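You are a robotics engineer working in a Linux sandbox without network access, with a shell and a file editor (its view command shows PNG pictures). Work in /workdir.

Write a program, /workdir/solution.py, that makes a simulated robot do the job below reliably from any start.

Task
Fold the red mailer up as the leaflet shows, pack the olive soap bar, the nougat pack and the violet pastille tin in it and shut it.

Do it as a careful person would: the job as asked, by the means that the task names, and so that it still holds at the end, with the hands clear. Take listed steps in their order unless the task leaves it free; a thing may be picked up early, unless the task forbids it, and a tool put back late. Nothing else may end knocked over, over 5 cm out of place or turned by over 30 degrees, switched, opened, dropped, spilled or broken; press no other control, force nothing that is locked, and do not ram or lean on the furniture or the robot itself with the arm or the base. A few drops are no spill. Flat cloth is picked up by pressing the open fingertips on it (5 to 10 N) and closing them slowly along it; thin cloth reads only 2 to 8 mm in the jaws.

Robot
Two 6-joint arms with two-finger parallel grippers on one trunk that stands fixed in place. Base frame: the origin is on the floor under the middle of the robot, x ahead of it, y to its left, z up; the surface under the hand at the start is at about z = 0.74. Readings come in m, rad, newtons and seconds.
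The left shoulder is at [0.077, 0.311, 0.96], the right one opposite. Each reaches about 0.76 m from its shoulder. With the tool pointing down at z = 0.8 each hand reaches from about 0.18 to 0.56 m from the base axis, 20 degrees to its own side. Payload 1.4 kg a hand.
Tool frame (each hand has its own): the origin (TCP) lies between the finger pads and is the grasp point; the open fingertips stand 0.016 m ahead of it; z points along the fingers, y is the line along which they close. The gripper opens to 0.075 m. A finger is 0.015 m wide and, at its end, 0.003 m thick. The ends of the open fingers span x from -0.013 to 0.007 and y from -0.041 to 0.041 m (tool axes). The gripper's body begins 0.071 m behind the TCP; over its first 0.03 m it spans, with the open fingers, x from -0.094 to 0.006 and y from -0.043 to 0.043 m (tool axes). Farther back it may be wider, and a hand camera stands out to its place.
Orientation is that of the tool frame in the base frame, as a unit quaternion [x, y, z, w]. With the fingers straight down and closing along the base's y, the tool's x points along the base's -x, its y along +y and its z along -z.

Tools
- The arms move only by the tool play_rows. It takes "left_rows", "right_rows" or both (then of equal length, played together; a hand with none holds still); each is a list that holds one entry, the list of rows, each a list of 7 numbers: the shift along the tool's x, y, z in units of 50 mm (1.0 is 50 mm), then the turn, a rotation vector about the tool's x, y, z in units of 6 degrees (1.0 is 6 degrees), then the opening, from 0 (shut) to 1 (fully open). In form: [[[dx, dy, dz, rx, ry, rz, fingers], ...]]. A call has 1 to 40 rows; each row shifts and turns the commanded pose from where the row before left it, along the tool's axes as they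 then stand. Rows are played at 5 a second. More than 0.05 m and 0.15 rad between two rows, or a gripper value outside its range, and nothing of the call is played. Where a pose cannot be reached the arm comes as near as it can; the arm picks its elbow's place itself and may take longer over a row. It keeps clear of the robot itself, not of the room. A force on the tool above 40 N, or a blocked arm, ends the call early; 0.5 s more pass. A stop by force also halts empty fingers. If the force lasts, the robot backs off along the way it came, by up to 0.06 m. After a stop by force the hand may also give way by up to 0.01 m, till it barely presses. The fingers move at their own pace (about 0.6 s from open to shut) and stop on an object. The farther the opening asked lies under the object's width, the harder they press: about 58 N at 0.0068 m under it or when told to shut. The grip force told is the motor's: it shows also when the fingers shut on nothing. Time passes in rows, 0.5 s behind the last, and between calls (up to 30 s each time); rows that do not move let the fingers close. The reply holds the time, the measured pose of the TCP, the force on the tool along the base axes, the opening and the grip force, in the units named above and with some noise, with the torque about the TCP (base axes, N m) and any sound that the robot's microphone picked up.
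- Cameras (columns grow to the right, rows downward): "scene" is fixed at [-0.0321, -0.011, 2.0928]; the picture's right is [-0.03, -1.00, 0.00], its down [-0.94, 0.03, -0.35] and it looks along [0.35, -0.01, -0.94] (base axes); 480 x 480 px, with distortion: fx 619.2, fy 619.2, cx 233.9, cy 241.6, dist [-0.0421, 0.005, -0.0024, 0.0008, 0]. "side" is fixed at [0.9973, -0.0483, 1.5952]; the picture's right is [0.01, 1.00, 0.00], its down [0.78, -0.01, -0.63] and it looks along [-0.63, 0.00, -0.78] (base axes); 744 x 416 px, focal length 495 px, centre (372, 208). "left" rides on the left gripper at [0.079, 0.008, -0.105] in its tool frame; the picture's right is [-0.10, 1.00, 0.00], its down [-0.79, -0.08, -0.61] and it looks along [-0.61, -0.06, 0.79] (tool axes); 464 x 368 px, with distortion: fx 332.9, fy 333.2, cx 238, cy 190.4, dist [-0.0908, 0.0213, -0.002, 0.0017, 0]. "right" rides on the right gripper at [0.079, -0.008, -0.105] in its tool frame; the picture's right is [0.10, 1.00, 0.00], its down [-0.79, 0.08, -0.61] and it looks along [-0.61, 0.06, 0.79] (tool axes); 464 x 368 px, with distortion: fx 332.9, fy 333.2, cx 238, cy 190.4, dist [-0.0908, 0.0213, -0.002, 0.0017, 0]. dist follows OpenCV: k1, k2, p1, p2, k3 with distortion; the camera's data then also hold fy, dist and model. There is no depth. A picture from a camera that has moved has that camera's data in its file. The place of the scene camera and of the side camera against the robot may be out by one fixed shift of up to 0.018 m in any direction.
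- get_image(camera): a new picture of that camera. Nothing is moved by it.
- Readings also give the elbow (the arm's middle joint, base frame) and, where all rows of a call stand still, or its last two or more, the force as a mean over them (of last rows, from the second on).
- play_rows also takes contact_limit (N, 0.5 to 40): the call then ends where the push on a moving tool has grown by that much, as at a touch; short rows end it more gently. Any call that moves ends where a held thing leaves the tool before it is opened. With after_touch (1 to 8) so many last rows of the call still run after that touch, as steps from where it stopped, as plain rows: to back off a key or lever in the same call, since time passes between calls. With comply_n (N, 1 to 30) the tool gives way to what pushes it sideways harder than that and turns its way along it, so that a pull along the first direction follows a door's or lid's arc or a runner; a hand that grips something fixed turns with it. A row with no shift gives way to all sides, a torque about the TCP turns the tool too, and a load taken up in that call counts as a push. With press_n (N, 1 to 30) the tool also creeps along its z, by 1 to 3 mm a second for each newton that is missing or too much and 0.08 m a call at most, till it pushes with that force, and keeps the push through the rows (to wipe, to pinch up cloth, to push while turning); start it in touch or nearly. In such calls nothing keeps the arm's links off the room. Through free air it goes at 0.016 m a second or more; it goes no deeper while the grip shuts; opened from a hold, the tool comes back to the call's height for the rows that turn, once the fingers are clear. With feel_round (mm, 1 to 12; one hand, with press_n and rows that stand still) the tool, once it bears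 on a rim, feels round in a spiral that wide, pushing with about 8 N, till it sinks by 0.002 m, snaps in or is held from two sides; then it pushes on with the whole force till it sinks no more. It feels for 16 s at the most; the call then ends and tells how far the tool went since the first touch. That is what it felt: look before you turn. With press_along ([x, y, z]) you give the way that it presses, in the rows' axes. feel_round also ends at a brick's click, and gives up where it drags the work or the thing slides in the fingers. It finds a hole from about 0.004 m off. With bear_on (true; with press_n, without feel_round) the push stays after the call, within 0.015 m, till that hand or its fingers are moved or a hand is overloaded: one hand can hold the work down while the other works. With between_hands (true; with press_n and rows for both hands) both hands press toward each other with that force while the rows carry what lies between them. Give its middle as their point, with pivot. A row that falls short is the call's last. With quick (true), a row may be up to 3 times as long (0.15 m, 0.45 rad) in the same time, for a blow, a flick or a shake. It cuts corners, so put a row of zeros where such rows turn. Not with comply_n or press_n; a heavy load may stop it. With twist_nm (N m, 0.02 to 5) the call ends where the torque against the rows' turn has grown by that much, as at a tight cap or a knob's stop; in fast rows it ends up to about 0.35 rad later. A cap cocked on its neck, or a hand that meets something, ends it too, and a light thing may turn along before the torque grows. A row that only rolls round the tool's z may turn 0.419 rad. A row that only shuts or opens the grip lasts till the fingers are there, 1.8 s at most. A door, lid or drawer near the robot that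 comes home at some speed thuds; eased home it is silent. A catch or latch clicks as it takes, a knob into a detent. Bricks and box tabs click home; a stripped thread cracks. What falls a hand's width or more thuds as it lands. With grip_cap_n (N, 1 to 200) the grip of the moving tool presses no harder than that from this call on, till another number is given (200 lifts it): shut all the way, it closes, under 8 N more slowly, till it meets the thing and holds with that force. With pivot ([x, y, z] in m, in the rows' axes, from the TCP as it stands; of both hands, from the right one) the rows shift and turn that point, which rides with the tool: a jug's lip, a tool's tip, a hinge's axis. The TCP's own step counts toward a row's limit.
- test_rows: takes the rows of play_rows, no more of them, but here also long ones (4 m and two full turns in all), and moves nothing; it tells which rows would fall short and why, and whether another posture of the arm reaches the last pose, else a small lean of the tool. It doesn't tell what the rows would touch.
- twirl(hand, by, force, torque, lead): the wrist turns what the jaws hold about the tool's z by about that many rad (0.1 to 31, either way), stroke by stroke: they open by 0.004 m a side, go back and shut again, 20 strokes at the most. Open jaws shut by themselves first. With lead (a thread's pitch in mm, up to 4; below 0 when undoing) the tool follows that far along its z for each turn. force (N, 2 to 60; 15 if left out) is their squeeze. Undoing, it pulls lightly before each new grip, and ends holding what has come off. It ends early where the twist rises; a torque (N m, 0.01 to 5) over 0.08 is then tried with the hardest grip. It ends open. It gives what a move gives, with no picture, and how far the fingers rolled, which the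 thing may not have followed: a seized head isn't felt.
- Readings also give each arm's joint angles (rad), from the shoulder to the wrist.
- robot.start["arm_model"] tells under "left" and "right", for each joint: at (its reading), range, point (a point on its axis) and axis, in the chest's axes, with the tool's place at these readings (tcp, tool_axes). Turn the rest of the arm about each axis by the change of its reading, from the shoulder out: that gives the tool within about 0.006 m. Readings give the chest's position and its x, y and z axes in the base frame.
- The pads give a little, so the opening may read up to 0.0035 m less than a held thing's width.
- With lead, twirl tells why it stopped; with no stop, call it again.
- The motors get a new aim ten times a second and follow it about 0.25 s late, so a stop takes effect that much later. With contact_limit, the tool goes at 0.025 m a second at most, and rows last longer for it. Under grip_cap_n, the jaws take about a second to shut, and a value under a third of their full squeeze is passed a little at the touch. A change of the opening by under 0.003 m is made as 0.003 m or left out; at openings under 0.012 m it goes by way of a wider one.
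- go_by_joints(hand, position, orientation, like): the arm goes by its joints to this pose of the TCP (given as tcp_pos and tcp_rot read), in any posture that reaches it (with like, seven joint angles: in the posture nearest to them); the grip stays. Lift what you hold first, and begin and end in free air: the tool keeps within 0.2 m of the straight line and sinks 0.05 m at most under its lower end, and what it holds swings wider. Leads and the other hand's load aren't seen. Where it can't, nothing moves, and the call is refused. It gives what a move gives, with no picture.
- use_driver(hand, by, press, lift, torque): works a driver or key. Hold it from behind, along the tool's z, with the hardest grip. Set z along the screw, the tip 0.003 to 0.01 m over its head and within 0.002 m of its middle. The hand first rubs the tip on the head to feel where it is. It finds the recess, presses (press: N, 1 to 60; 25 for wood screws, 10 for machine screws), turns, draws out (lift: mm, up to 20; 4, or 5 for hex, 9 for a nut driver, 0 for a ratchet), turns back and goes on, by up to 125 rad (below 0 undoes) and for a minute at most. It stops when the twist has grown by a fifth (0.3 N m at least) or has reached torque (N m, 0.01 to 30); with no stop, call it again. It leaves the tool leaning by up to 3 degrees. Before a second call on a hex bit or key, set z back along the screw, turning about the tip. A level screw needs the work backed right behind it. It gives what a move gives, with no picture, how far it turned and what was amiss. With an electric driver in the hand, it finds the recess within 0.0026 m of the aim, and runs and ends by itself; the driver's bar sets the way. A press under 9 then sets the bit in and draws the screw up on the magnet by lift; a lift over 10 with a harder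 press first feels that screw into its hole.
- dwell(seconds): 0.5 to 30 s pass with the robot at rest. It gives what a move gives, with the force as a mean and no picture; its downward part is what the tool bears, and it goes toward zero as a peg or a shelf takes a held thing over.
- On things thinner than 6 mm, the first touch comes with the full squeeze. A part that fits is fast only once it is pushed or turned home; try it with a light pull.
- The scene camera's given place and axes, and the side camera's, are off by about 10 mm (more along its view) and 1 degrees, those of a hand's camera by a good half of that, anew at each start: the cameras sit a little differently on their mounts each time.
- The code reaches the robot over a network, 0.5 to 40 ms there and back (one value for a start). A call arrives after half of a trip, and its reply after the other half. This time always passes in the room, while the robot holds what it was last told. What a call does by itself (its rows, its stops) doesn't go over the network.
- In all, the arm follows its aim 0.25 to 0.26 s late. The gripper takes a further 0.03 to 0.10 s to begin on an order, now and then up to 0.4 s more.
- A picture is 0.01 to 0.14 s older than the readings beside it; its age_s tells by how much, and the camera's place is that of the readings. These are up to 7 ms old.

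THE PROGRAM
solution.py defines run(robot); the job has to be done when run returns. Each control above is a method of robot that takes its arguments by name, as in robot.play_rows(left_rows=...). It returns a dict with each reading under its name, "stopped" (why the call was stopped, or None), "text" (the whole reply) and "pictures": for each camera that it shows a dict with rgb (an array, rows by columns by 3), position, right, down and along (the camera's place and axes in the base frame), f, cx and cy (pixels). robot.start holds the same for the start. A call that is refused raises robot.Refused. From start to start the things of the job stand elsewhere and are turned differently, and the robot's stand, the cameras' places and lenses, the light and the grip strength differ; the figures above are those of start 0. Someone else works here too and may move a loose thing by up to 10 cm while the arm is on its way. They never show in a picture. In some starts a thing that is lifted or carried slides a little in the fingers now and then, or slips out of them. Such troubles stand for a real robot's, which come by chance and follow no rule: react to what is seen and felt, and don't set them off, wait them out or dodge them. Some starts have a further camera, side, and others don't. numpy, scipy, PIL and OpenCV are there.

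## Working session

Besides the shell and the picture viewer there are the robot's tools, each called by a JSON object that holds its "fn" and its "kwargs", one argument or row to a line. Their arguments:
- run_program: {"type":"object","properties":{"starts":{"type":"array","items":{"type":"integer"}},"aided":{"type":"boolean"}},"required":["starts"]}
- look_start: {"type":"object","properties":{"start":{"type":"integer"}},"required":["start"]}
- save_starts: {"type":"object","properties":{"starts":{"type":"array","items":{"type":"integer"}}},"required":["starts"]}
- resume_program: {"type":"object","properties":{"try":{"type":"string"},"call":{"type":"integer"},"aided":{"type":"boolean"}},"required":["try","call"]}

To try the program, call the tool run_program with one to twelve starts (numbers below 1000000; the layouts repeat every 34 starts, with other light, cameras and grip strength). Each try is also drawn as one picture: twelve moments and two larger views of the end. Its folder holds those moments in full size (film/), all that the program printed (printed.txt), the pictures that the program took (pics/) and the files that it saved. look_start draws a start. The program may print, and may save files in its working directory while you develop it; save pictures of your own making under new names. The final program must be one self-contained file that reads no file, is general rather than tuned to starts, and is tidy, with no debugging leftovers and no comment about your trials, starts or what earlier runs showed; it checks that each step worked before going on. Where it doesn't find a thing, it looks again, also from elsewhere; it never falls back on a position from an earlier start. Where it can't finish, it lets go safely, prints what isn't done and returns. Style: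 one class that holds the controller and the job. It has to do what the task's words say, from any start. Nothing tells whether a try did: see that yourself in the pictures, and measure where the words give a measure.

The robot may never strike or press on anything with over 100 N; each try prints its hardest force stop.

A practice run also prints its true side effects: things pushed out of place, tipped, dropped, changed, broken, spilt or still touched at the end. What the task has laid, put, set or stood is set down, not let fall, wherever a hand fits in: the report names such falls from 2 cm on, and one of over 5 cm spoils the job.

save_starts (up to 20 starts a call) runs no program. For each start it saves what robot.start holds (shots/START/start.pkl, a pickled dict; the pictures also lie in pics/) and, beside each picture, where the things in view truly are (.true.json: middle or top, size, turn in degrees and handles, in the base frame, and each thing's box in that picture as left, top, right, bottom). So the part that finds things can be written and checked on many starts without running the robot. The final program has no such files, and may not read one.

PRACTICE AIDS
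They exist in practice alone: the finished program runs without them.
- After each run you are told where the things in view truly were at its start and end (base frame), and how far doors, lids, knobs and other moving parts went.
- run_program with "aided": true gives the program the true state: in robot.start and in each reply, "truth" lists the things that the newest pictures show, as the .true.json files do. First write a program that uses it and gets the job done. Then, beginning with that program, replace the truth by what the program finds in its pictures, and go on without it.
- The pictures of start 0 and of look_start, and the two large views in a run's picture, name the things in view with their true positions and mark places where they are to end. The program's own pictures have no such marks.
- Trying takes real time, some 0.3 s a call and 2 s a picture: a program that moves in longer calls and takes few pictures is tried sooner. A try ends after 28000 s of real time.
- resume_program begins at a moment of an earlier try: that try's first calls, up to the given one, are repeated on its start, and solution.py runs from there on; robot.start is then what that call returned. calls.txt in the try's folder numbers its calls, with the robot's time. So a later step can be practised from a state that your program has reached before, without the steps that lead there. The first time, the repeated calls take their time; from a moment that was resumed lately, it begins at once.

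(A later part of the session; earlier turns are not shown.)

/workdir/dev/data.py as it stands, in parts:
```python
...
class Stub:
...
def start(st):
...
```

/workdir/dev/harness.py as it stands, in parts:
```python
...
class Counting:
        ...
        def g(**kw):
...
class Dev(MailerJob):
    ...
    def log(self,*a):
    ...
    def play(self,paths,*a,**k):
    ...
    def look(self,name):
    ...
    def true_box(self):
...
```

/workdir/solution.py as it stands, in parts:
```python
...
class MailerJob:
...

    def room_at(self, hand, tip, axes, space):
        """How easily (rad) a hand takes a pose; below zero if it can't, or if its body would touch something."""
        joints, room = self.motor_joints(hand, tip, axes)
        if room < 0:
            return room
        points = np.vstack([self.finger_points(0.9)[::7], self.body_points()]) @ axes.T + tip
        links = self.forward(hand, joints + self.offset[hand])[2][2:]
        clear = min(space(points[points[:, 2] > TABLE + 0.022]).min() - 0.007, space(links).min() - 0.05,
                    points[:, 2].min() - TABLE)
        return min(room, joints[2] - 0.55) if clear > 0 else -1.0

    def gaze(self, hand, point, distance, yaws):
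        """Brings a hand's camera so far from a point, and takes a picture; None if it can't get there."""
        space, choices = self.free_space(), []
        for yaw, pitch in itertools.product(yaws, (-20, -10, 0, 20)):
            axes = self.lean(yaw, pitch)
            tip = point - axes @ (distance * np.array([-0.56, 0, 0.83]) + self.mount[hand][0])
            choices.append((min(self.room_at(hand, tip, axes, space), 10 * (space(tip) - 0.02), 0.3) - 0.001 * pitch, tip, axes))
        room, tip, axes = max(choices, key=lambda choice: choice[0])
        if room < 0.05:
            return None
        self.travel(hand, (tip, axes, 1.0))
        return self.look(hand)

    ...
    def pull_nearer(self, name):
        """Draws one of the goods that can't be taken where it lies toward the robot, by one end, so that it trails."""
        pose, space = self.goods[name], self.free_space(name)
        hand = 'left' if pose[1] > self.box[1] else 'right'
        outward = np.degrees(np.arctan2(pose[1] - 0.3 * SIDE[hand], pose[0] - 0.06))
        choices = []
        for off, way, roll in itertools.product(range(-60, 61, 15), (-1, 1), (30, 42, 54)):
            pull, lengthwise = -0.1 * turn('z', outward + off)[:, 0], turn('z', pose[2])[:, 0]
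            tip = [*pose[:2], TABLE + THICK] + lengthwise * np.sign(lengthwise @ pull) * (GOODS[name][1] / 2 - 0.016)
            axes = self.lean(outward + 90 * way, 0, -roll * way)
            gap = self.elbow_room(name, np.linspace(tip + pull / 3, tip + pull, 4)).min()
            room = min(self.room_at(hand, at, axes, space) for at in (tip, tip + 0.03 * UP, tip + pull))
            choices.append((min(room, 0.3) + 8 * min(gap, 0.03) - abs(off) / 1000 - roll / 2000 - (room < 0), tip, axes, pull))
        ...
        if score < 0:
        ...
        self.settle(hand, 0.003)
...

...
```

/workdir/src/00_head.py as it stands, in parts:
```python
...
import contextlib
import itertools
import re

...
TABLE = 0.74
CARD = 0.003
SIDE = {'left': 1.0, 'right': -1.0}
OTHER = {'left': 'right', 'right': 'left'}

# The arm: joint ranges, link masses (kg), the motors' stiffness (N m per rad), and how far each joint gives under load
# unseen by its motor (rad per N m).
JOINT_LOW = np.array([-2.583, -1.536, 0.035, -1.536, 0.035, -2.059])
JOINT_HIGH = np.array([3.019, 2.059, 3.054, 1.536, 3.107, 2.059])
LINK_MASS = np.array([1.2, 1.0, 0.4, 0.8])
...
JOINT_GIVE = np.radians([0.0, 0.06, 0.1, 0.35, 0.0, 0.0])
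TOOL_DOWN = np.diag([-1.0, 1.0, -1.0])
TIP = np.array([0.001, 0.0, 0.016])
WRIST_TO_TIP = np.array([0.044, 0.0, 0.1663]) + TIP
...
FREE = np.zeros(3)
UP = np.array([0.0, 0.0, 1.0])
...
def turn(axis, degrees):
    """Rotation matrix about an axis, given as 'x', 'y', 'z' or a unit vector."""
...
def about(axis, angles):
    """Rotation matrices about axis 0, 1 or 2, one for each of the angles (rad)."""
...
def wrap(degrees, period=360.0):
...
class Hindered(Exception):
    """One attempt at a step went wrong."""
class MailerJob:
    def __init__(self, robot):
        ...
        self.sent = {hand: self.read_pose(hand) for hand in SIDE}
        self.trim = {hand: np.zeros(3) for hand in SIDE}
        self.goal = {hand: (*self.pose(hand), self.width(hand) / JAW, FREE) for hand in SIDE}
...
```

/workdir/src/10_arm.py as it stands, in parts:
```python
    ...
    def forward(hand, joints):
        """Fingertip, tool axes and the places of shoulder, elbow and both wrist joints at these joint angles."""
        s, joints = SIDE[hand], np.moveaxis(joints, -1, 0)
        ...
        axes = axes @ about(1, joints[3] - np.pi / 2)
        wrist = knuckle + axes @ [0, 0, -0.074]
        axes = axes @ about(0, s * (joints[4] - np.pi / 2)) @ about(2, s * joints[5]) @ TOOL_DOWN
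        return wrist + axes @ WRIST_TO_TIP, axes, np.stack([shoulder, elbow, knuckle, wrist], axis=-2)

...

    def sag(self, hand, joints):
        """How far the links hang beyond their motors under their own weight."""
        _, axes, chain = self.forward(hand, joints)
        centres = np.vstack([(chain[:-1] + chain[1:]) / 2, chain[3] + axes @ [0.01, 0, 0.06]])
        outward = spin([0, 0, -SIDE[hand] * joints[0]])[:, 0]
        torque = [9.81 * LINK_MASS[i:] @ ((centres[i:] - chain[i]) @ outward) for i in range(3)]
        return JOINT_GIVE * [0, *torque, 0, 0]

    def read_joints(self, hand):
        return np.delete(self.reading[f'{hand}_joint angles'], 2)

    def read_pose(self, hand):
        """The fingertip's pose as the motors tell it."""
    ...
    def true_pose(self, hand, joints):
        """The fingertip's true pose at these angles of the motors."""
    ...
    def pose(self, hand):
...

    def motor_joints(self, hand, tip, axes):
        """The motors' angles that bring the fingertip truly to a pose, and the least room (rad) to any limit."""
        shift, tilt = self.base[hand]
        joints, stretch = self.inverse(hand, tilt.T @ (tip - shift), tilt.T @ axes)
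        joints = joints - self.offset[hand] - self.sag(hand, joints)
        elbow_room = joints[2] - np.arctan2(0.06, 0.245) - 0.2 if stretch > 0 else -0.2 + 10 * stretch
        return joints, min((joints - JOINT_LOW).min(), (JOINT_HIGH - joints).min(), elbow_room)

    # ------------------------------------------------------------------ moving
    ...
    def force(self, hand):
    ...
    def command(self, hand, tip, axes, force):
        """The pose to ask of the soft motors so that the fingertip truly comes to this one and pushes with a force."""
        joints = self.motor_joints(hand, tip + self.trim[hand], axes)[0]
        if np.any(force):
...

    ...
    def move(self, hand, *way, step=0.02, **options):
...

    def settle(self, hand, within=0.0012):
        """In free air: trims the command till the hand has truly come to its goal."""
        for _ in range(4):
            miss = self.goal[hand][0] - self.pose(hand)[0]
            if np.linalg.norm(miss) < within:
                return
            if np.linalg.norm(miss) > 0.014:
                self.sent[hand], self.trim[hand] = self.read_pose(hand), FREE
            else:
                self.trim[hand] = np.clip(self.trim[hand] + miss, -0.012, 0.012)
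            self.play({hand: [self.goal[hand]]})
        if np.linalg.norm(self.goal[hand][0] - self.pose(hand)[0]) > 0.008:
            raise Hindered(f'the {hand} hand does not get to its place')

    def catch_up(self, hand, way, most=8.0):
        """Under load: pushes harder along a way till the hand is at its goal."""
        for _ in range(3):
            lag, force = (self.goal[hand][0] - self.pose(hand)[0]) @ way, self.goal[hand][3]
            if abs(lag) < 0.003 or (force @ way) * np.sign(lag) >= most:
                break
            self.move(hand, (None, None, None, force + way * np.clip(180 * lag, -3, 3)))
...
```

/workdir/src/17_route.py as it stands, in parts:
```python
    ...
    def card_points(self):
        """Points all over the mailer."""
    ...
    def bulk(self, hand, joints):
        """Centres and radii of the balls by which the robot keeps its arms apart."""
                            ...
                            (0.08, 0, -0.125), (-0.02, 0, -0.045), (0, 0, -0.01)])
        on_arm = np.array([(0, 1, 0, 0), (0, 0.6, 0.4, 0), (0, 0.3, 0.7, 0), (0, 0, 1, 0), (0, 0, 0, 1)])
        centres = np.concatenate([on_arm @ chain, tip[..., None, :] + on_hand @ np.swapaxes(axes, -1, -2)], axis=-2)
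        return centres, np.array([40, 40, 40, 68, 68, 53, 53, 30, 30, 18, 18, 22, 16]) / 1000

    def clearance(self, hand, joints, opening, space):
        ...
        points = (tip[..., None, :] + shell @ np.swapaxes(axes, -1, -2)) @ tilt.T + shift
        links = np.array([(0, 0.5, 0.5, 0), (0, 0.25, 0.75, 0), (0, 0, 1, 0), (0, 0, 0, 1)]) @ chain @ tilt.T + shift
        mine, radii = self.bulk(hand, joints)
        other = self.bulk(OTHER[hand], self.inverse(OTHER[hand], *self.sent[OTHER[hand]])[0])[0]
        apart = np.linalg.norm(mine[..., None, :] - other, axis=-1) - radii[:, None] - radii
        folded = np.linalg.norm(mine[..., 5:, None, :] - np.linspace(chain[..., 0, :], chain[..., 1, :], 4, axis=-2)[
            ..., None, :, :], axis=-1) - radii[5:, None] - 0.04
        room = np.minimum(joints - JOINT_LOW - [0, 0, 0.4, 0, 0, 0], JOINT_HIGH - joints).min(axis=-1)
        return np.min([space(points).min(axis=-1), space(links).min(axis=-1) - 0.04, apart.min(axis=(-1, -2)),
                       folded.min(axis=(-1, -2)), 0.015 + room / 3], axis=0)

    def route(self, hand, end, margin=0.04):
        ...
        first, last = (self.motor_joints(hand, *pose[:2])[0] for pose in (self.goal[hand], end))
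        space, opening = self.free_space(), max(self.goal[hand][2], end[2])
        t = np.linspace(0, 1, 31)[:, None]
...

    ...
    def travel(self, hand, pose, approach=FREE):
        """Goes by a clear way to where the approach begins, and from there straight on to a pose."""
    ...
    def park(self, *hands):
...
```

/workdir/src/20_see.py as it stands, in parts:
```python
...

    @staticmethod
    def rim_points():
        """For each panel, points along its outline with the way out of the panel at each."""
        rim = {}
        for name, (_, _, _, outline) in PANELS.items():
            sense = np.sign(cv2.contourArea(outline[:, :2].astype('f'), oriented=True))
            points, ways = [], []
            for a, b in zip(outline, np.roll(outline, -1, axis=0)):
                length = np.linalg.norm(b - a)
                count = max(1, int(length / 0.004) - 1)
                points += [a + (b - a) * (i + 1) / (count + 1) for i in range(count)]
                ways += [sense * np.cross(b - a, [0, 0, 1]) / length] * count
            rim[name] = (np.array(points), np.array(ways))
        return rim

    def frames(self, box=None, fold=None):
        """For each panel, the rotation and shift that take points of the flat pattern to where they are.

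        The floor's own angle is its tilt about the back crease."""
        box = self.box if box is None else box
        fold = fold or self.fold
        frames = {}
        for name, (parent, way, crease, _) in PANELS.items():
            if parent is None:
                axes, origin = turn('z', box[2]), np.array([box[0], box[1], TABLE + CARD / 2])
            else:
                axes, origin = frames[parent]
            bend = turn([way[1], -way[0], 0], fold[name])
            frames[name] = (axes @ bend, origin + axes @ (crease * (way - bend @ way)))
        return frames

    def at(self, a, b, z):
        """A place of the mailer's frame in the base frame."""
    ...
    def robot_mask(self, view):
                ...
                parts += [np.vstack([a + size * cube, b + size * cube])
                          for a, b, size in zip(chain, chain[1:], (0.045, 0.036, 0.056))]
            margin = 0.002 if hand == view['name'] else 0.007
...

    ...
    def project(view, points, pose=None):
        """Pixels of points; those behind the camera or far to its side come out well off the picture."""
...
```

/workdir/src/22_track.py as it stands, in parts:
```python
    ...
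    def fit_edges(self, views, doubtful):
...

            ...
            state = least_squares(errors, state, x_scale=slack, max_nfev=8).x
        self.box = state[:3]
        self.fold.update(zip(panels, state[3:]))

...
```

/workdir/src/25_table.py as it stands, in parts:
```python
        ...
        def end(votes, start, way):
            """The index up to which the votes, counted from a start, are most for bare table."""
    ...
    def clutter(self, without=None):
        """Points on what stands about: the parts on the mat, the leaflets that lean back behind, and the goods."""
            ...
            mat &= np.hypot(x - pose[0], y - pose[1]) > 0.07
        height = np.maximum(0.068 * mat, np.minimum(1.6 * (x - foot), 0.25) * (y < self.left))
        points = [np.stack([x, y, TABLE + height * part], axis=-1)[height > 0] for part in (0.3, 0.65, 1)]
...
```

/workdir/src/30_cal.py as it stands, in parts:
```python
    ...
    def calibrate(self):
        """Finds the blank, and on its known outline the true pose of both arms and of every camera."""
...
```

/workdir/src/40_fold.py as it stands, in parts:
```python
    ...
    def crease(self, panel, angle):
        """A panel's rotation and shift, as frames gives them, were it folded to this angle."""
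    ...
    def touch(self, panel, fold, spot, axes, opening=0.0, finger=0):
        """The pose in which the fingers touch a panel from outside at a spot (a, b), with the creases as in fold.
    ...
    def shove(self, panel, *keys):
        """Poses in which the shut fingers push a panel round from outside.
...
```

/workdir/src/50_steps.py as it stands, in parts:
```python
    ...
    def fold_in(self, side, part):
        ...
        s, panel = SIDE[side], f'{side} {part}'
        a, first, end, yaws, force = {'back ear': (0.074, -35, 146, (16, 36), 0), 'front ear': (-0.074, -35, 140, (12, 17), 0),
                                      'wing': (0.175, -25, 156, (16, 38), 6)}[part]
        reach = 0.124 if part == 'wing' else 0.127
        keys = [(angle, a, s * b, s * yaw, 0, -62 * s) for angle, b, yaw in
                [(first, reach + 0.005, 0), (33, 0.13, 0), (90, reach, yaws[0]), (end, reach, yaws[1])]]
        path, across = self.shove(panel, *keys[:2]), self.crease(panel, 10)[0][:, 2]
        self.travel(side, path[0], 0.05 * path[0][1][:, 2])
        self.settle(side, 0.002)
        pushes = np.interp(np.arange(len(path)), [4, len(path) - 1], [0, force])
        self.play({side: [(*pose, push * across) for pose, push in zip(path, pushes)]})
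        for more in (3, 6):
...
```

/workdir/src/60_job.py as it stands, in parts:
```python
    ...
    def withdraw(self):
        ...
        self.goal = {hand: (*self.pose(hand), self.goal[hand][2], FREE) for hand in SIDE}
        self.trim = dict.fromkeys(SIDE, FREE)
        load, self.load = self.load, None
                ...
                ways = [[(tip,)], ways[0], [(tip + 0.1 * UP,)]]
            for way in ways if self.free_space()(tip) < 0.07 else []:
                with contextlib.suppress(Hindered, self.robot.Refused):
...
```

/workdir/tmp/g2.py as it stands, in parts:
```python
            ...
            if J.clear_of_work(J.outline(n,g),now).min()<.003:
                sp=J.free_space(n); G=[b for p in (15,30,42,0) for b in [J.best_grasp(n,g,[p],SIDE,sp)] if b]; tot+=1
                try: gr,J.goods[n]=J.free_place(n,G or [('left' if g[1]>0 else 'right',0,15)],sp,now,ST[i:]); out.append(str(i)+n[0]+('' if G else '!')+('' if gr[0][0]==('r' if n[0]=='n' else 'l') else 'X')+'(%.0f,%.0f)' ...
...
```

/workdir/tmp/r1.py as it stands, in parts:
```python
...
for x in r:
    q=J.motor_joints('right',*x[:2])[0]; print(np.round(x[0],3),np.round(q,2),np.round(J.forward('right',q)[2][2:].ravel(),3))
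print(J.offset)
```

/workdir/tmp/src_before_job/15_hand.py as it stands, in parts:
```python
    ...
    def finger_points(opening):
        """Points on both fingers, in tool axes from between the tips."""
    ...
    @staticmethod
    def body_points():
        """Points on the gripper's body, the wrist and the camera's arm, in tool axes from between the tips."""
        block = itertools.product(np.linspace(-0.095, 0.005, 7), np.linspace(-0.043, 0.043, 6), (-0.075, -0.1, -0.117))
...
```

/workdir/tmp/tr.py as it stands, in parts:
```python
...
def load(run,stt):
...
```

{"fn": "run_program", "kwargs": {
  "starts": [2],
  "aided": true
}}

```text
start 2: the program ran to its end; ended at 15 s after 14 calls; force stops 0; side effects: none; picture: runs/068_start2/film.png
truly, at the start (base frame, m): red mailer middle [0.31, -0.009, 0.741], turned -108.0 degrees; olive soap bar middle [0.616, 0.095, 0.748], turned 0.0 degrees; red mailer inside top [0.313, -0.01, 0.743], turned -108.0 degrees; nougat pack middle [0.494, -0.346, 0.748], turned 44.0 degrees; violet pastille tin middle [0.473, 0.099, 0.748], turned -156.0 degrees; red mailer right outer wall middle [0.271, -0.128, 0.741], turned to -0.0 degrees (shut 90.0, open 0.0); red mailer right back ear middle [0.354, -0.143, 0.741], turned to 0.0 degrees (shut 90.0, open 0.0); red mailer right wall top middle [0.26, -0.161, 0.741], turned to 0.0 degrees (shut 90.0, open 0.0); red mailer right inner wall middle [0.25, -0.193, 0.741], turned to 0.0 degrees (shut 90.0, open 0.0); red mailer right front ear middle [0.194, -0.091, 0.741], turned to -0.0 degrees (shut 90.0, open 0.0); red mailer back wall middle [0.391, -0.035, 0.741], turned to -0.0 degrees (shut 90.0, open 0.0); red mailer right lid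 wing middle [0.438, -0.161, 0.741], turned to 0.0 degrees (shut 90.0, open 0.0); red mailer front wall middle [0.229, 0.018, 0.741], turned to 0.0 degrees (shut 90.0, open 0.0); red mailer lid middle [0.471, -0.061, 0.741], turned to -0.0 degrees (shut 90.0, open 0.0); red mailer left back ear middle [0.425, 0.073, 0.741], turned to 0.0 degrees (shut 90.0, open 0.0); red mailer tuck flap middle [0.547, -0.086, 0.741], turned to -0.0 degrees (shut 90.0, open 0.0)
truly, at the end (base frame, m): red mailer middle [0.31, -0.009, 0.741], turned -108.0 degrees; olive soap bar middle [0.616, 0.095, 0.748], turned 0.0 degrees; red mailer inside top [0.313, -0.01, 0.743], turned -108.0 degrees; nougat pack middle [0.494, -0.346, 0.748], turned 44.0 degrees; violet pastille tin middle [0.473, 0.099, 0.748], turned -156.0 degrees; red mailer right lid wing middle [0.438, -0.161, 0.741], turned to 0.0 degrees (shut 90.0, open 0.0); red mailer tuck flap middle [0.547, -0.086, 0.741], turned to -0.0 degrees (shut 90.0, open 0.0); leaflet middle [0.735, -0.233, 0.873], turned -103.0 degrees; red mailer lid middle [0.471, -0.061, 0.741], turned to -0.0 degrees (shut 90.0, open 0.0); red mailer right back ear middle [0.354, -0.143, 0.741], turned to 0.0 degrees (shut 90.0, open 0.0); red mailer back wall middle [0.391, -0.035, 0.741], turned to -0.0 degrees (shut 90.0, open 0.0); red mailer left lid wing middle [0.503, 0.039, 0.741], turned to 0.0 degrees (shut 90.0, open 0.0); large tower leg middle [0.52, -0.491, 0.773], turned 0.0 degrees; large tower leg middle [0.447, -0.481, 0.773], turned 180.0 degrees; red mailer right outer wall middle [0.271, -0.128, 0.741], turned to -0.0 degrees (shut 90.0, open 0.0); red mailer right wall top middle [0.26, -0.161, 0.741], turned to 0.0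 degrees (shut 90.0, open 0.0)
truly, parts that move: red mailer right outer wall turns from 90 (shut) to 0 (open) degrees: -0 at the start, -0 to -0 on the way, -0 at the end; red mailer right back ear turns from 90 (shut) to 0 (open) degrees: 0 at the start, 0 to 0 on the way, 0 at the end; red mailer right wall top turns from 90 (shut) to 0 (open) degrees: 0 at the start, 0 to 0 on the way, 0 at the end; red mailer right inner wall turns from 90 (shut) to 0 (open) degrees: 0 at the start, 0 to 0 on the way, 0 at the end; red mailer right front ear turns from 90 (shut) to 0 (open) degrees: -0 at the start, -0 to -0 on the way, -0 at the end; red mailer back wall turns from 90 (shut) to 0 (open) degrees: -0 at the start, -0 to -0 on the way, -0 at the end; red mailer right lid wing turns from 90 (shut) to 0 (open) degrees: 0 at the start, 0 to 0 on the way, 0 at the end; red mailer front wall turns from 90 (shut) to 0 (open) degrees: 0 at the start, 0 to 0 on the way, 0 at the end
```

```bash
cd /workdir; cat runs/068*/log.txt | cut -c1-200
```

```text
#5 dx -0.06 kn [0.5007 -0.3594 0.962] wr [0.4891 -0.3578 0.8889] [-3.9 1.7 1.2] []
#6 dx -0.05 kn [0.5095 -0.3592 0.9627] wr [0.4983 -0.3577 0.8895] [-7.1 2.7 1.8] []
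#7 dx -0.04 kn [0.5194 -0.3587 0.9624] wr [0.5084 -0.3573 0.8893] [-3.6 1.9 1.6] []
#8 dx -0.03 kn [0.5293 -0.3585 0.9626] wr [0.5187 -0.3572 0.8894] [-8.5 2.8 3] []
#9 dx -0.02 kn [0.5395 -0.3578 0.9621] wr [0.5294 -0.3566 0.8888] [-5.6 2.1 1.3] []
#10 dx -0.01 kn [0.5482 -0.3584 0.964] wr [0.5385 -0.3572 0.8907] [-9.4 4 2.9] []
#11 dx 1.388e-17 kn [0.5591 -0.3587 0.9629] wr [0.5493 -0.3575 0.8896] [-6.5 2.2 1] []
#12 dx 0.01 kn [0.5688 -0.3577 0.9652] wr [0.5594 -0.3567 0.8918] [-9.6 2.8 1.7] []
#13 dx 0.02 kn [0.5782 -0.3562 0.967] wr [0.5697 -0.3553 0.8935] [-11.5 3.4 2.1] []
#14 ' '.join(f3(x) if isinstance(x,(np.ndarray,list)) else '%.4g'%x if isinstance(x,float) else str(x) for x in a)+'\n'); self.logf.flush()
                                                 ~~^^^
  File "solution.py", line 1824, in f3
    def f3(a): return '['+' '.join('%.4g'%(round(float(x),4)) for x in np.ravel(a))+']'
                          ~~~~~~~~^^^^^^^^^^^^^^^^^^^^^^^^^^^^^^^^^^^^^^^^^^^^^^^^^
  File "solution.py", line 1824, in <genexpr>
    def f3(a): return '['+' '.join('%.4g'%(round(float(x),4)) for x in np.ravel(a))+']'
                                                 ~~~~~^^^
ValueError: could not convert string to float: np.str_('the right forearm leant on something, up to 6 N')

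#14 clock 15 real 13 cpu 1
```

```bash
cd /workdir; cp -r src tmp/src_067
python3 - <<'E'
import re
def sub(f,a,b,n=1):
    t=open('src/'+f).read(); assert t.count(a)>=1,(f,a); open('src/'+f,'w').write(t.replace(a,b) if n==0 else t.replace(a,b,n))
def fn(f,name,new):
    t=open('src/'+f).read(); m=re.search(r'(    @staticmethod\n)?    def %s\(.*?(?=\n\n    (def |@static|# ---)|\n*\Z|\n\n\ndef run)'%name,t,re.S); assert m,name
    open('src/'+f,'w').write(t[:m.start()]+new.strip('\n')+t[m.end():] if new else t[:m.start()].rstrip('\n')+t[m.end():])
open('dev/ed.py','w').write('''import re,os
os.chdir('/workdir')
import glob
def sub(a,b,n=1):
    fs=[f for f in sorted(glob.glob('src/*.py')) if a in open(f).read()]; assert fs and (n==0 or sum(open(f).read().count(a) for f in fs)==1),('sub',len(fs),a)
    for f in fs: t=open(f).read(); open(f,'w').write(t.replace(a,b))
def fn(name,new):
    for f in sorted(glob.glob('src/*.py')):
        t=open(f).read(); m=re.search(r'^(    @staticmethod\\n)?    def %s\\(.*?(?=\\n\\n    (def |@static|# ---)|\\n*\\Z|\\n\\n\\ndef run)'%name,t,re.S|re.M)
        if m: open(f,'w').write(t[:m.start()]+new.strip('\\n')+t[m.end():] if new else t[:m.start()].rstrip('\\n')+t[m.end():]); return
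    assert 0,name
''')
E
cat > tmp/e.py <<'E'
exec(open('dev/ed.py').read())
sub('''# The arm: joint ranges, link masses (kg), the motors' stiffness (N m per rad), and how far each joint gives under load
# unseen by its motor (rad per N m).
JOINT_LOW = np.array([-2.583, -1.536, 0.035, -1.536, 0.035, -2.059])''','''# The arm: joint ranges (the elbow is never quite stretched), link masses (kg), the motors' stiffness (N m per rad), and
# how far each joint gives under load unseen by its motor (rad per N m).
JOINT_LOW = np.array([-2.583, -1.536, 0.55, -1.536, 0.035, -2.059])''')
sub("self.trim = {hand: np.zeros(3) for hand in SIDE}","self.trim = dict.fromkeys(SIDE, np.zeros(6))")
sub("self.trim = dict.fromkeys(SIDE, FREE)","self.trim = dict.fromkeys(SIDE, np.zeros(6))")
fn('inverse','''
    @staticmethod
    def inverse(hand, tip, axes):
        """Joint angles for a pose, or for the nearest that the arm stretches to, and by how much (rad) it falls short."""
        s, crook = SIDE[hand], np.arctan2(0.06, 0.245)
        x, y, z = np.moveaxis(tip - axes @ WRIST_TO_TIP - [0.06, 0.3 * s, 0.96], -1, 0)
        swing = np.arctan2(y, x)
        rest = about(2, -swing) @ axes @ TOOL_DOWN
        pitch = np.arctan2(rest[..., 0, 2], rest[..., 2, 2])
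        lean = -np.arcsin(np.clip(rest[..., 1, 2], -1, 1))
        roll = np.arctan2(rest[..., 1, 0], rest[..., 1, 1])
        out, up = np.hypot(x, y) - 0.02 + 0.074 * np.sin(pitch), z + 0.074 * np.cos(pitch)
        upper, lower = 0.264, np.hypot(0.245, 0.06)
        cosine = (out ** 2 + up ** 2 - upper ** 2 - lower ** 2) / (2 * upper * lower)
        bend = np.arccos(np.clip(cosine, -1, np.cos(JOINT_LOW[2] - crook)))
        lift = np.arctan2(out, up) - np.arctan2(lower * np.sin(bend), upper + lower * np.cos(bend))
        joints = [-s * swing, lift, bend + crook, pitch + np.pi - lift - bend - crook, np.pi / 2 + s * lean, s * roll]
        return np.stack(joints, axis=-1), 3 * np.abs(cosine - np.cos(bend))
''')
fn('sag','''
    def sag(self, hand, joints):
        """How far the links hang beyond their motors under their own weight."""
        _, axes, chain = self.forward(hand, joints)
        ends = np.concatenate([chain, chain[..., 3:, :] + (axes @ [0.02, 0, 0.12])[..., None, :]], axis=-2)
        out = (ends * about(2, -SIDE[hand] * joints[..., 0])[..., None, :, 0]).sum(axis=-1)
        centres, torque = (out[..., :-1] + out[..., 1:]) / 2, np.zeros(joints.shape)
        for i in range(3):
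            torque[..., i + 1] = 9.81 * (centres[..., i:] - out[..., i, None]) @ LINK_MASS[i:]
        return JOINT_GIVE * torque
''')
fn('motor_joints','''
    def motor_joints(self, hand, tip, axes):
        """The motors' angles that bring the fingertip truly to a pose, and the least room (rad) to any limit."""
        shift, tilt = self.base[hand]
        joints, short = self.inverse(hand, (tip - shift) @ tilt, tilt.T @ axes)
        joints = joints - self.offset[hand] - self.sag(hand, joints)
        return joints, np.minimum(joints - JOINT_LOW, JOINT_HIGH - joints).min(axis=-1) - short
''')
sub("joints = self.motor_joints(hand, tip + self.trim[hand], axes)[0]","joints = self.motor_joints(hand, tip, axes)[0] + self.trim[hand]")
fn('settle','''
    def settle(self, hand, within=0.0012):
        """In free air: trims the command, joint by joint, till the hand has truly come to its goal."""
        tip, axes = self.goal[hand][:2]
        wanted, before = self.motor_joints(hand, tip, axes)[0], np.inf
        for _ in range(5):
            miss, joints = np.linalg.norm(tip - self.pose(hand)[0]), self.read_joints(hand)
            if miss < within:
                return
            if miss > 0.018:
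                self.sent[hand], self.trim[hand] = self.read_pose(hand), np.zeros(6)
            else:
                stuck = np.abs(joints - before) < 0.0015
                step = wanted - joints + stuck * np.clip(wanted - joints, -0.006, 0.006)
                self.trim[hand] = np.clip(self.trim[hand] + step, -0.05, 0.05)
            before = joints
            self.play({hand: [self.goal[hand]]})
        if np.linalg.norm(tip - self.pose(hand)[0]) > 0.008:
            raise Hindered(f'the {hand} hand does not get to its place')
''')
sub("        self.box = state[:3]\n","        self.box = np.r_[state[:2], wrap(state[2])]\n")
fn('free_space','''
    @staticmethod
    def free_space(*things):
        """A function that tells how far points are from the robot's trunk and from things given as points."""
        cell, corner, shape = 0.008, np.array([0.0, -0.72, TABLE]), (110, 180, 44)

        def cells(points):
            return tuple(np.moveaxis(np.clip(np.round((points - corner) / cell).astype(int), 0, np.array(shape) - 1), -1, 0))

        free = np.ones(shape, bool)
        free[cells(np.vstack(things))] = free[:21, 36:145, 10:17] = False
        distance = distance_transform_edt(free, sampling=cell).astype('f')
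        return lambda points: distance[cells(points)]

    def surroundings(self, without=None):
        """The free space round the mailer, the goods but one, and all else."""
        return self.free_space(self.clutter(without), self.card_points())

    def ease(self, hand, tip, axes, space):
        """How easily (rad) a hand takes poses; below zero where it can't, or where its body would touch something."""
        joints, room = self.motor_joints(hand, tip, axes)
        body = tip[..., None, :] + self.body_points()[::2] @ np.swapaxes(axes, -1, -2)
        links = self.forward(hand, joints + self.offset[hand])[2][..., 2:, :]
        clear = np.minimum(space(body).min(axis=-1), space(links).min(axis=-1) - 0.045)
        return np.min([room, 12 * (clear - 0.007), 50 * (body[..., 2].min(axis=-1) - TABLE - 0.004)], axis=0)

    def apart(self, joints):
        """How far the two arms keep from each other at these angles of their motors."""
        (left, radii), (right, _) = (self.bulk(hand, joints[hand]) for hand in SIDE)
        gaps = np.linalg.norm(left[..., :, None, :] - right[..., None, :, :], axis=-1) - radii[:, None] - radii
        return gaps.min(axis=(-1, -2))
''')
sub('''        other = self.bulk(OTHER[hand], self.inverse(OTHER[hand], *self.sent[OTHER[hand]])[0])[0]
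        apart = np.linalg.norm(mine[..., None, :] - other, axis=-1) - radii[:, None] - radii
''','''        apart = self.apart({hand: joints, OTHER[hand]: self.inverse(OTHER[hand], *self.sent[OTHER[hand]])[0]})
''')
sub("room = np.minimum(joints - JOINT_LOW - [0, 0, 0.4, 0, 0, 0], JOINT_HIGH - joints).min(axis=-1)","room = np.minimum(joints - JOINT_LOW, JOINT_HIGH - joints).min(axis=-1)")
sub('''        return np.min([space(points).min(axis=-1), space(links).min(axis=-1) - 0.04, apart.min(axis=(-1, -2)),
                       folded.min(axis=(-1, -2)), 0.015 + room / 3], axis=0)''','''        return np.min([space(points).min(axis=-1), points[..., 2].min(axis=-1) - TABLE, space(links).min(axis=-1) - 0.04,
                       apart, folded.min(axis=(-1, -2)), 0.015 + room / 3], axis=0)''')
sub("space, opening = self.free_space(), max(","space, opening = self.surroundings(), max(")
sub("self.free_space(name)","self.surroundings(name)",0)
sub("space, choices = self.free_space(), []","space, choices = self.surroundings(), []")
sub("if self.free_space()(tip) < 0.07 else []","if self.surroundings()(tip) < 0.07 else []")
sub("np.minimum(1.6 * (x - foot), 0.25)","np.minimum(2 * (x - foot), 0.27)")
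E
python3 tmp/e.py; cat > tmp/r2.py <<'E'
exec(open('dev/data.py').read())
s=pickle.load(open('runs/067_start2/states.pkl','rb'))['19']['d']
J=MailerJob(Stub(2)); J.offset=s['offset']; J.base=s['base']
n=np.array([np.cos(np.radians(-14)),np.sin(np.radians(-14)),0]); foot=np.array([.727,-.232,.74])-.0965*n
q=np.array([-0.113, 1.267, 0.965, 1.059, 0.515, -0.208]); tip,axes,_=J.forward('right',q)
for d in ([0,0,0],[.02,0,.03],[.03,0,.03]):
    qq=J.inverse('right',tip+d,axes)[0]; t,R=J.true_pose('right',qq); P=J.body_points()@R.T+t
    for slope in (2,3): g=-(P-foot)@n+(P[:,2]-.74)/slope; print(d,slope,g.min(),J.body_points()[g.argmin()],P[g.argmin()])
E
python3 tmp/r2.py; sed -n 1,30p tmp/g2.py | cut -c1-220
```

```text
[0, 0, 0] 2 0.02832140277574461 [-0.095 -0.043 -0.075] [ 0.60301091 -0.28453463  0.77444919]
[0, 0, 0] 3 0.021111417351853828 [-0.095 -0.043 -0.117] [ 0.60235799 -0.32126754  0.79480275]
[0.02, 0, 0.03] 2 0.023756273275623088 [-0.095 -0.043 -0.075] [ 0.62300167 -0.28444925  0.80407152]
[0.02, 0, 0.03] 3 0.011590560624269202 [-0.095 -0.043 -0.117] [ 0.62236877 -0.32118152  0.82442686]
[0.03, 0, 0.03] 2 0.014949674312426768 [-0.095 -0.043 -0.075] [ 0.63201371 -0.28436136  0.80390448]
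[0.03, 0, 0.03] 3 0.002804486977938052 [-0.095 -0.043 -0.117] [ 0.63138888 -0.32109311  0.82426099]
__name__='x'
exec(open('/workdir/tmp/g1.py').read())
ST=list(STATIONS)[:7]; tot=0
for k in L:
    J=setup(k); out=[]
    for i,now in ((0,ST[:3]),(3,ST[3:5]),(5,ST[5:6]),(6,ST[6:7])):
        for rep in range(2):
          for n in GOODS:
            g=J.goods[n]
            if J.clear_of_work(J.outline(n,g),now).min()<.003:
                sp=J.free_space(n); G=[b for p in (15,30,42,0) for b in [J.best_grasp(n,g,[p],SIDE,sp)] if b]; tot+=1
                try: gr,J.goods[n]=J.free_place(n,G or [('left' if g[1]>0 else 'right',0,15)],sp,now,ST[i:]); out.append(str(i)+n[0]+('' if G else '!')+('' if gr[0][0]==('r' if n[0]=='n' else 'l') else 'X')+'(%.0f,%.0f)'
                except Hindered: out.append(str(i)+n[0]+'NONE')
        J.box=J.station(now[-1]); J.fold.update(front=90,back=85)
    print(k,*out,end=' | ')
print(tot)
```

```bash
cd /workdir; cat >> tmp/r2.py <<'E'
V={v['n']:v['pic'] for v in pickle.load(open('runs/067_start2/views.pkl','rb'))}
a,b=V[279] if 279 in V else None,None
vs=[v for k,v in V.items() if 276<k<283 and v['name'] in('scene','side')][:2]; print([v['name'] for v in vs])
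for px in ([(22,155),(521,367)],[(101,246),(452,324)]):
    r=least_squares(lambda p:np.concatenate([J.project(v,p)-x for v,x in zip(vs,px)]),[.7,0,.8]); print(r.x,r.fun,(r.x-foot)@n)
E
python3 tmp/r2.py | tail -3
```

```text
['scene', 'side']
[ 0.83144926 -0.04496677  1.0053133 ] [-1.85482911  0.26744757 -1.17119551 -0.24522842] 0.15259923810111883
[ 0.6852149  -0.00670359  0.74672561] [-2.36265006  0.66313304 -2.04939547 -0.47008404] 0.001451966111112347
```

```bash
cd /workdir; cat > tmp/r3.py <<'E'
exec(open('dev/data.py').read())
s=pickle.load(open('runs/067_start2/states.pkl','rb'))['19']['d']
J=MailerJob(Stub(2)); J.__dict__.update(s)
V=pickle.load(open('runs/067_start2/views.pkl','rb')); out=[]
for n in (277,278):
    v=[v for v in V if v['n']==n][0]['pic']; im=cv2.resize(v['rgb'][...,::-1],None,fx=3,fy=3,interpolation=cv2.INTER_CUBIC)
    q=v['joints']['right']; t,R=J.true_pose('right',q); P=J.project(v,J.body_points()@R.T+t); C=J.project(v,J.forward('right',q+J.offset['right'])[2])
    for p in P: cv2.circle(im,tuple((p*3+1).astype(int)),1,(0,255,0),-1)
    for p in C: cv2.circle(im,tuple((p*3+1).astype(int)),4,(0,0,255),-1)
    c=(C[3]*3).astype(int); im=cv2.copyMakeBorder(im,300,300,300,300,0); out.append(im[c[1]+50:c[1]+550,c[0]+50:c[0]+550])
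cv2.imwrite('tmp/m.png',np.hstack(out))
E
python3 tmp/r3.py
```

```text
(no output)
```

View /workdir/tmp/m.png

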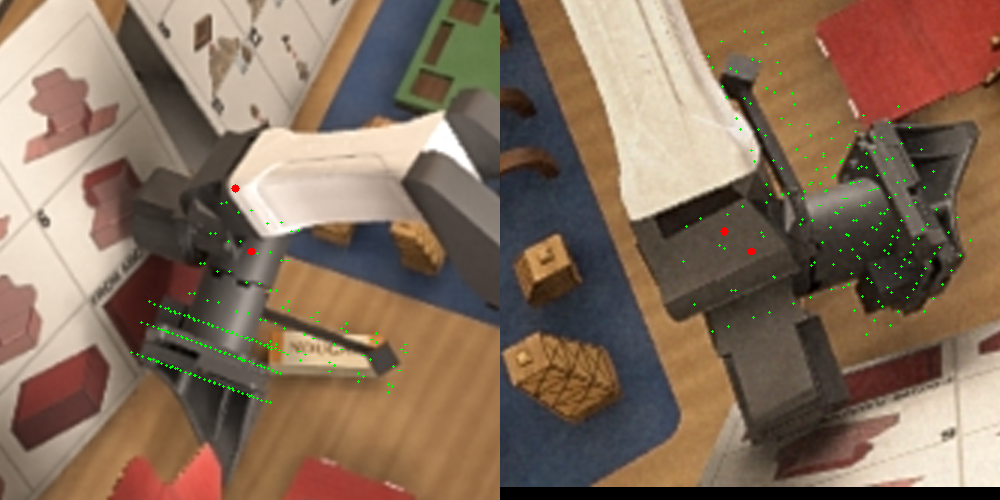

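```bash
cd /workdir
cat > tmp/e.py <<'E'
exec(open('dev/ed.py').read())
sub('"""Fingertip, tool axes and the places of shoulder, elbow and both wrist joints at these joint angles."""','"""Fingertip, tool axes and the places of shoulder, elbow, both wrist joints and the motor that juts out there."""')
sub('''        wrist = knuckle + axes @ [0, 0, -0.074]
''','''        wrist, motor = knuckle + axes @ [0, 0, -0.074], knuckle + axes @ [0.085, 0, -0.074]
''')
sub("np.stack([shoulder, elbow, knuckle, wrist], axis=-2)","np.stack([shoulder, elbow, knuckle, wrist, motor], axis=-2)")
sub('''        ends = np.concatenate([chain, chain[..., 3:, :] + (axes @ [0.02, 0, 0.12])[..., None, :]], axis=-2)
        out = (ends * about''','''        chain[..., 4, :] = chain[..., 3, :] + axes @ [0.02, 0, 0.12]
        out = (chain * about''')
sub('''        on_arm = np.array([(0, 1, 0, 0), (0, 0.6, 0.4, 0), (0, 0.3, 0.7, 0), (0, 0, 1, 0), (0, 0, 0, 1)])
        centres = np.concatenate([on_arm @ chain, tip[..., None, :] + on_hand @ np.swapaxes(axes, -1, -2)], axis=-2)
        return centres, np.array([40, 40, 40, 68, 68, 53, 53, 30, 30, 18, 18, 22, 16]) / 1000''','''        centres = np.concatenate([ON_ARM @ chain, tip[..., None, :] + on_hand @ np.swapaxes(axes, -1, -2)], axis=-2)
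        return centres, np.array([40, 40, 40, 68, 68, 42, 53, 53, 30, 30, 18, 18, 22, 16]) / 1000''')
sub("links = np.array([(0, 0.5, 0.5, 0), (0, 0.25, 0.75, 0), (0, 0, 1, 0), (0, 0, 0, 1)]) @ chain @ tilt.T + shift","links = ON_ARM @ chain @ tilt.T + shift")
sub("mine[..., 5:, None, :]","mine[..., 6:, None, :]"); sub("radii[5:, None]","radii[6:, None]")
sub("TOOL_DOWN = np.diag","ON_ARM = np.insert(np.eye(5)[1:], 1, [(0, 0.6, 0.4, 0, 0), (0, 0.3, 0.7, 0, 0)], axis=0)\nTOOL_DOWN = np.diag")
sub("zip(chain, chain[1:], (0.045, 0.036, 0.056))","zip(chain, chain[1:], (0.045, 0.036, 0.048, 0.038))")
sub("space(links).min(axis=-1) - 0.045)\n        return np.min([room","space(links).min(axis=-1) - 0.04)\n        return np.min([room")
# goods use ease
fn('room_at','''
    def room_at(self, hand, tip, axes, space):
        """How easily (rad) an open hand takes a pose, its fingers clear of all that isn't low."""
        fingers = self.finger_points(0.9)[::7] @ axes.T + tip
        clear = space(fingers[fingers[:, 2] > TABLE + 0.022]).min() > 0.007 and fingers[:, 2].min() > TABLE
        return self.ease(hand, tip, axes, space) if clear else -1.0
''')
sub('''    def body_points():
''','''    @functools.cache
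    def body_points():
''')
sub("import itertools\n","import functools\nimport itertools\n")
# ears
sub('''        a, first, end, yaws, force = {'back ear': (0.074, -35, 146, (16, 36), 0), 'front ear': (-0.074, -35, 140, (12, 17), 0),
                                      'wing': (0.175, -25, 156, (16, 38), 6)}[part]''','''        a, end, yaws, force = {'back ear': (0.074, 146, (16, 36), 0), 'front ear': (-0.074, 140, (12, 17), 0),
                               'wing': (0.175, 156, (16, 38), 6)}[part]''')
sub("[(first, reach + 0.005, 0), (33, 0.13, 0), (90","[(0, reach + 0.003, 0), (33, 0.13, 0), (90")
sub('''        path, across = self.shove(panel, *keys[:2]), self.crease(panel, 10)[0][:, 2]
        self.travel(side, path[0], 0.05 * path[0][1][:, 2])
        self.settle(side, 0.002)
''','''        path, across = self.shove(panel, *keys[:2]), self.crease(panel, 10)[0][:, 2]
        path = [(path[0][0] - gap * across, *path[0][1:]) for gap in (0.022, 0.017, 0.012, 0.008, 0.004)] + path
        self.travel(side, path[0], 0.04 * path[0][1][:, 2])
        self.settle(side, 0.003)
''')
sub('''        pushes = np.interp(np.arange(len(path)), [4, len(path) - 1], [0, force])''','''        pushes = np.interp(np.arange(len(path)), [3, len(path) - 1], [0, force])''')
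E
python3 tmp/e.py; grep -n "def fold_in" -A28 dev/x23.py | head -5; grep -n "wing" dev/x23.py | head
```

```text
25:def wing(J,h,roll=62,end=156):
26:    s=SIDE[h]; p=f'{h} wing'; a=.175; yaws=(0,0,16,38)
37:    J.fold[p]=86; J.play({h:J.shove(p,K[3],(80,*K[2][1:]))}); J.shift(h,-.08*J.goal[h][1][:,2]); see(J,'wing','side')
```

```bash
cd /workdir; dev/tr 067_start14 100 166 | grep -v "cmdF \[0 0 0\]" | awk '{print}' | cut -c1-90 | head -50
```

```text
#103 l at [51 -90 3] err [1 -0 -0] F [7 -4 6] cmdF [0 0 -5] w 0.0
#103 r at [88 109 5] err [-2 -1 2] F [2 1 7] cmdF [0 0 -5] w 0.0
#104 l at [52 -85 4] err [2 5 1] F [-2 3 6] cmdF [3 -2 -5] w 0.0
#104 r at [81 111 6] err [-9 1 3] F [3 -0 4] cmdF [-3 0 -5] w 0.0
#105 l at [52 -88 2] err [2 2 -1] F [-2 1 6] cmdF [3 -3 -5] w 0.0
#105 r at [83 111 4] err [-7 1 1] F [4 -3 5] cmdF [-2 -0 -5] w 0.0
#106 l at [53 -88 3] err [3 2 -0] F [-2 2 7] cmdF [2 -3 -5] w 0.0
#106 r at [83 110 4] err [-7 0 1] F [0 -0 5] cmdF [-0 -0 -5] w 0.0
#117 l at [-40 -71 4] err [-0 -1 1] F [-5 9 6] cmdF [0 0 -5] w 0.0
#117 r at [141 49 5] err [1 -1 2] F [0 1 9] cmdF [0 0 -5] w 0.0
#118 l at [-38 -68 3] err [2 2 -0] F [1 4 4] cmdF [1 -3 -5] w 0.0
#118 r at [133 51 4] err [-7 1 1] F [2 -4 5] cmdF [-3 2 -5] w 0.0
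#119 l at [-38 -69 3] err [2 1 -0] F [1 3 6] cmdF [0 -4 -5] w 0.0
#119 r at [133 51 5] err [-7 1 2] F [-1 2 4] cmdF [-1 2 -5] w 0.0
#120 l at [-39 -69 2] err [1 1 -1] F [-2 1 6] cmdF [0 -4 -5] w 0.0
#120 r at [136 52 5] err [-4 2 2] F [-1 2 6] cmdF [-0 2 -5] w 0.0
#128 l at [-52 -1 4] err [-2 -1 1] F [1 2 6] cmdF [0 0 -5] w 0.0
#128 r at [171 -10 5] err [1 0 2] F [-0 -1 9] cmdF [0 0 -5] w 0.0
#129 l at [-47 6 5] err [3 6 2] F [3 5 6] cmdF [-1 -3 -5] w 0.0
#129 r at [166 -13 4] err [-4 -3 1] F [-1 -5 5] cmdF [-0 3 -5] w 0.0
#130 l at [-50 -2 4] err [-0 -2 1] F [-1 2 7] cmdF [-2 -4 -5] w 0.0
#130 r at [171 0 5] err [1 10 2] F [1 5 3] cmdF [0 4 -5] w 0.0
#131 l at [-50 -2 4] err [0 -2 1] F [1 4 8] cmdF [-2 -4 -5] w 0.0
#131 r at [171 -0 5] err [1 10 2] F [1 1 6] cmdF [0 2 -5] w 0.0
#140 l at [-60 30 5] err [0 0 2] F [1 4 7] cmdF [0 0 -5] w 0.0
#140 r at [160 -32 4] err [-0 -2 1] F [1 0 8] cmdF [0 0 -5] w 0.0
#141 l at [-54 38 4] err [6 8 1] F [1 4 7] cmdF [-1 -3 -5] w 0.0
#141 r at [158 -31 5] err [-2 -1 2] F [0 -4 6] cmdF [1 3 -5] w 0.0
#142 l at [-55 34 4] err [5 4 1] F [4 7 6] cmdF [-3 -5 -5] w 0.0
#142 r at [160 -27 5] err [0 3 2] F [-1 -4 4] cmdF [1 4 -5] w 0.0
#150 l at [-59 37 5] err [1 -3 2] F [3 3 7] cmdF [0 0 -5] w 0.0
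#150 r at [159 -40 5] err [-1 -0 2] F [-0 2 7] cmdF [0 0 -5] w 0.0
#151 l at [-55 44 5] err [5 4 2] F [2 4 6] cmdF [-1 -3 -5] w 0.0
#151 r at [158 -42 5] err [-2 -2 2] F [-1 -4 5] cmdF [1 3 -5] w 0.0
#152 l at [-57 41 4] err [3 1 1] F [3 4 9] cmdF [-2 -4 -5] w 0.0
#152 r at [167 -22 9] err [7 18 6] F [-1 -0 2] cmdF [1 4 -5] w 0.0
#153 l at [-58 40 4] err [2 -0 1] F [2 5 10] cmdF [-3 -4 -5] w 0.0
#153 r at [165 -27 4] err [5 13 1] F [-0 -1 5] cmdF [-0 0 -5] w 0.0
#161 l at [-60 49 4] err [-0 -1 1] F [-4 -5 9] cmdF [0 0 -5] w 0.0
#161 r at [162 -51 4] err [2 -1 1] F [0 -3 10] cmdF [0 0 -5] w 0.0
#162 l at [-56 55 4] err [4 5 1] F [2 5 8] cmdF [-1 -3 -5] w 0.0
#162 r at [157 -59 5] err [-3 -9 2] F [-2 -5 8] cmdF [1 3 -5] w 0.0
#163 l at [-59 48 4] err [1 -2 1] F [5 6 6] cmdF [-2 -4 -5] w 0.0
#163 r at [174 -21 11] err [14 29 8] F [0 -3 1] cmdF [2 5 -5] w 0.0
#164 l at [-59 48 4] err [1 -2 1] F [-0 3 10] cmdF [-3 -4 -5] w 0.0
#164 r at [166 -35 5] err [6 15 2] F [3 7 3] cmdF [-1 -1 -5] w 0.0
```

```bash
cd /workdir; cat > dev/z2.py <<'E'
def experiment(J):
    J.calibrate(); J.look('side'); way=np.array([0,1.,0])
    for pitch,roll,op,F in [(20,-8,0,5),(20,0,0,5),(0,0,0,5),(0,0,.4,5),(20,0,.4,5),(-8,0,0,5),(20,-8,0,9),(20,0,0,9),(0,0,0,9),(0,0,.4,9),(35,0,0,5),(20,-25,0,5)]:
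        J.box=J.true_box(); h='left' if J.box[1]>-.03 else 'right'; s=SIDE[h]; out=[]
        p=J.at(.03,0,CARD); R=J.lean(-25*s,pitch,roll*s)
        J.move(h,(p+.02*UP,R,op)) if J.pose(h)[0][2]<.85 else (J.park(OTHER[h]),J.travel(h,(p+.012*UP,R,op),-.03*UP))
        J.settle(h,.003); J.move(h,(p,),(None,None,None,-F*UP),step=.006)
        for d in (way*s,-way*s):
            J.look('side'); b0=J.true_box(); p0=J.pose(h)[0]; loc=turn('z',-b0[2])@(p0-[*b0[:2],0])
            J.move(h,(None,None,None,-F*UP+.7*F*d),(J.goal[h][0]+.05*d,),step=.01); J.look('side'); b=J.true_box()
            out+=['%.0f/%.0f'%(((np.r_[b[:2],0]+turn('z',b[2])@loc-p0)@d)*1e3,(J.pose(h)[0]-p0)@d*1e3),'%.0f,%.0f'%(J.force(h)@d,J.force(h)[2])]
        J.log(pitch,roll,op,F,*out); J.shift(h,.02*UP)
E
python3 dev/mk.py z2
```

```text
(no output)
```

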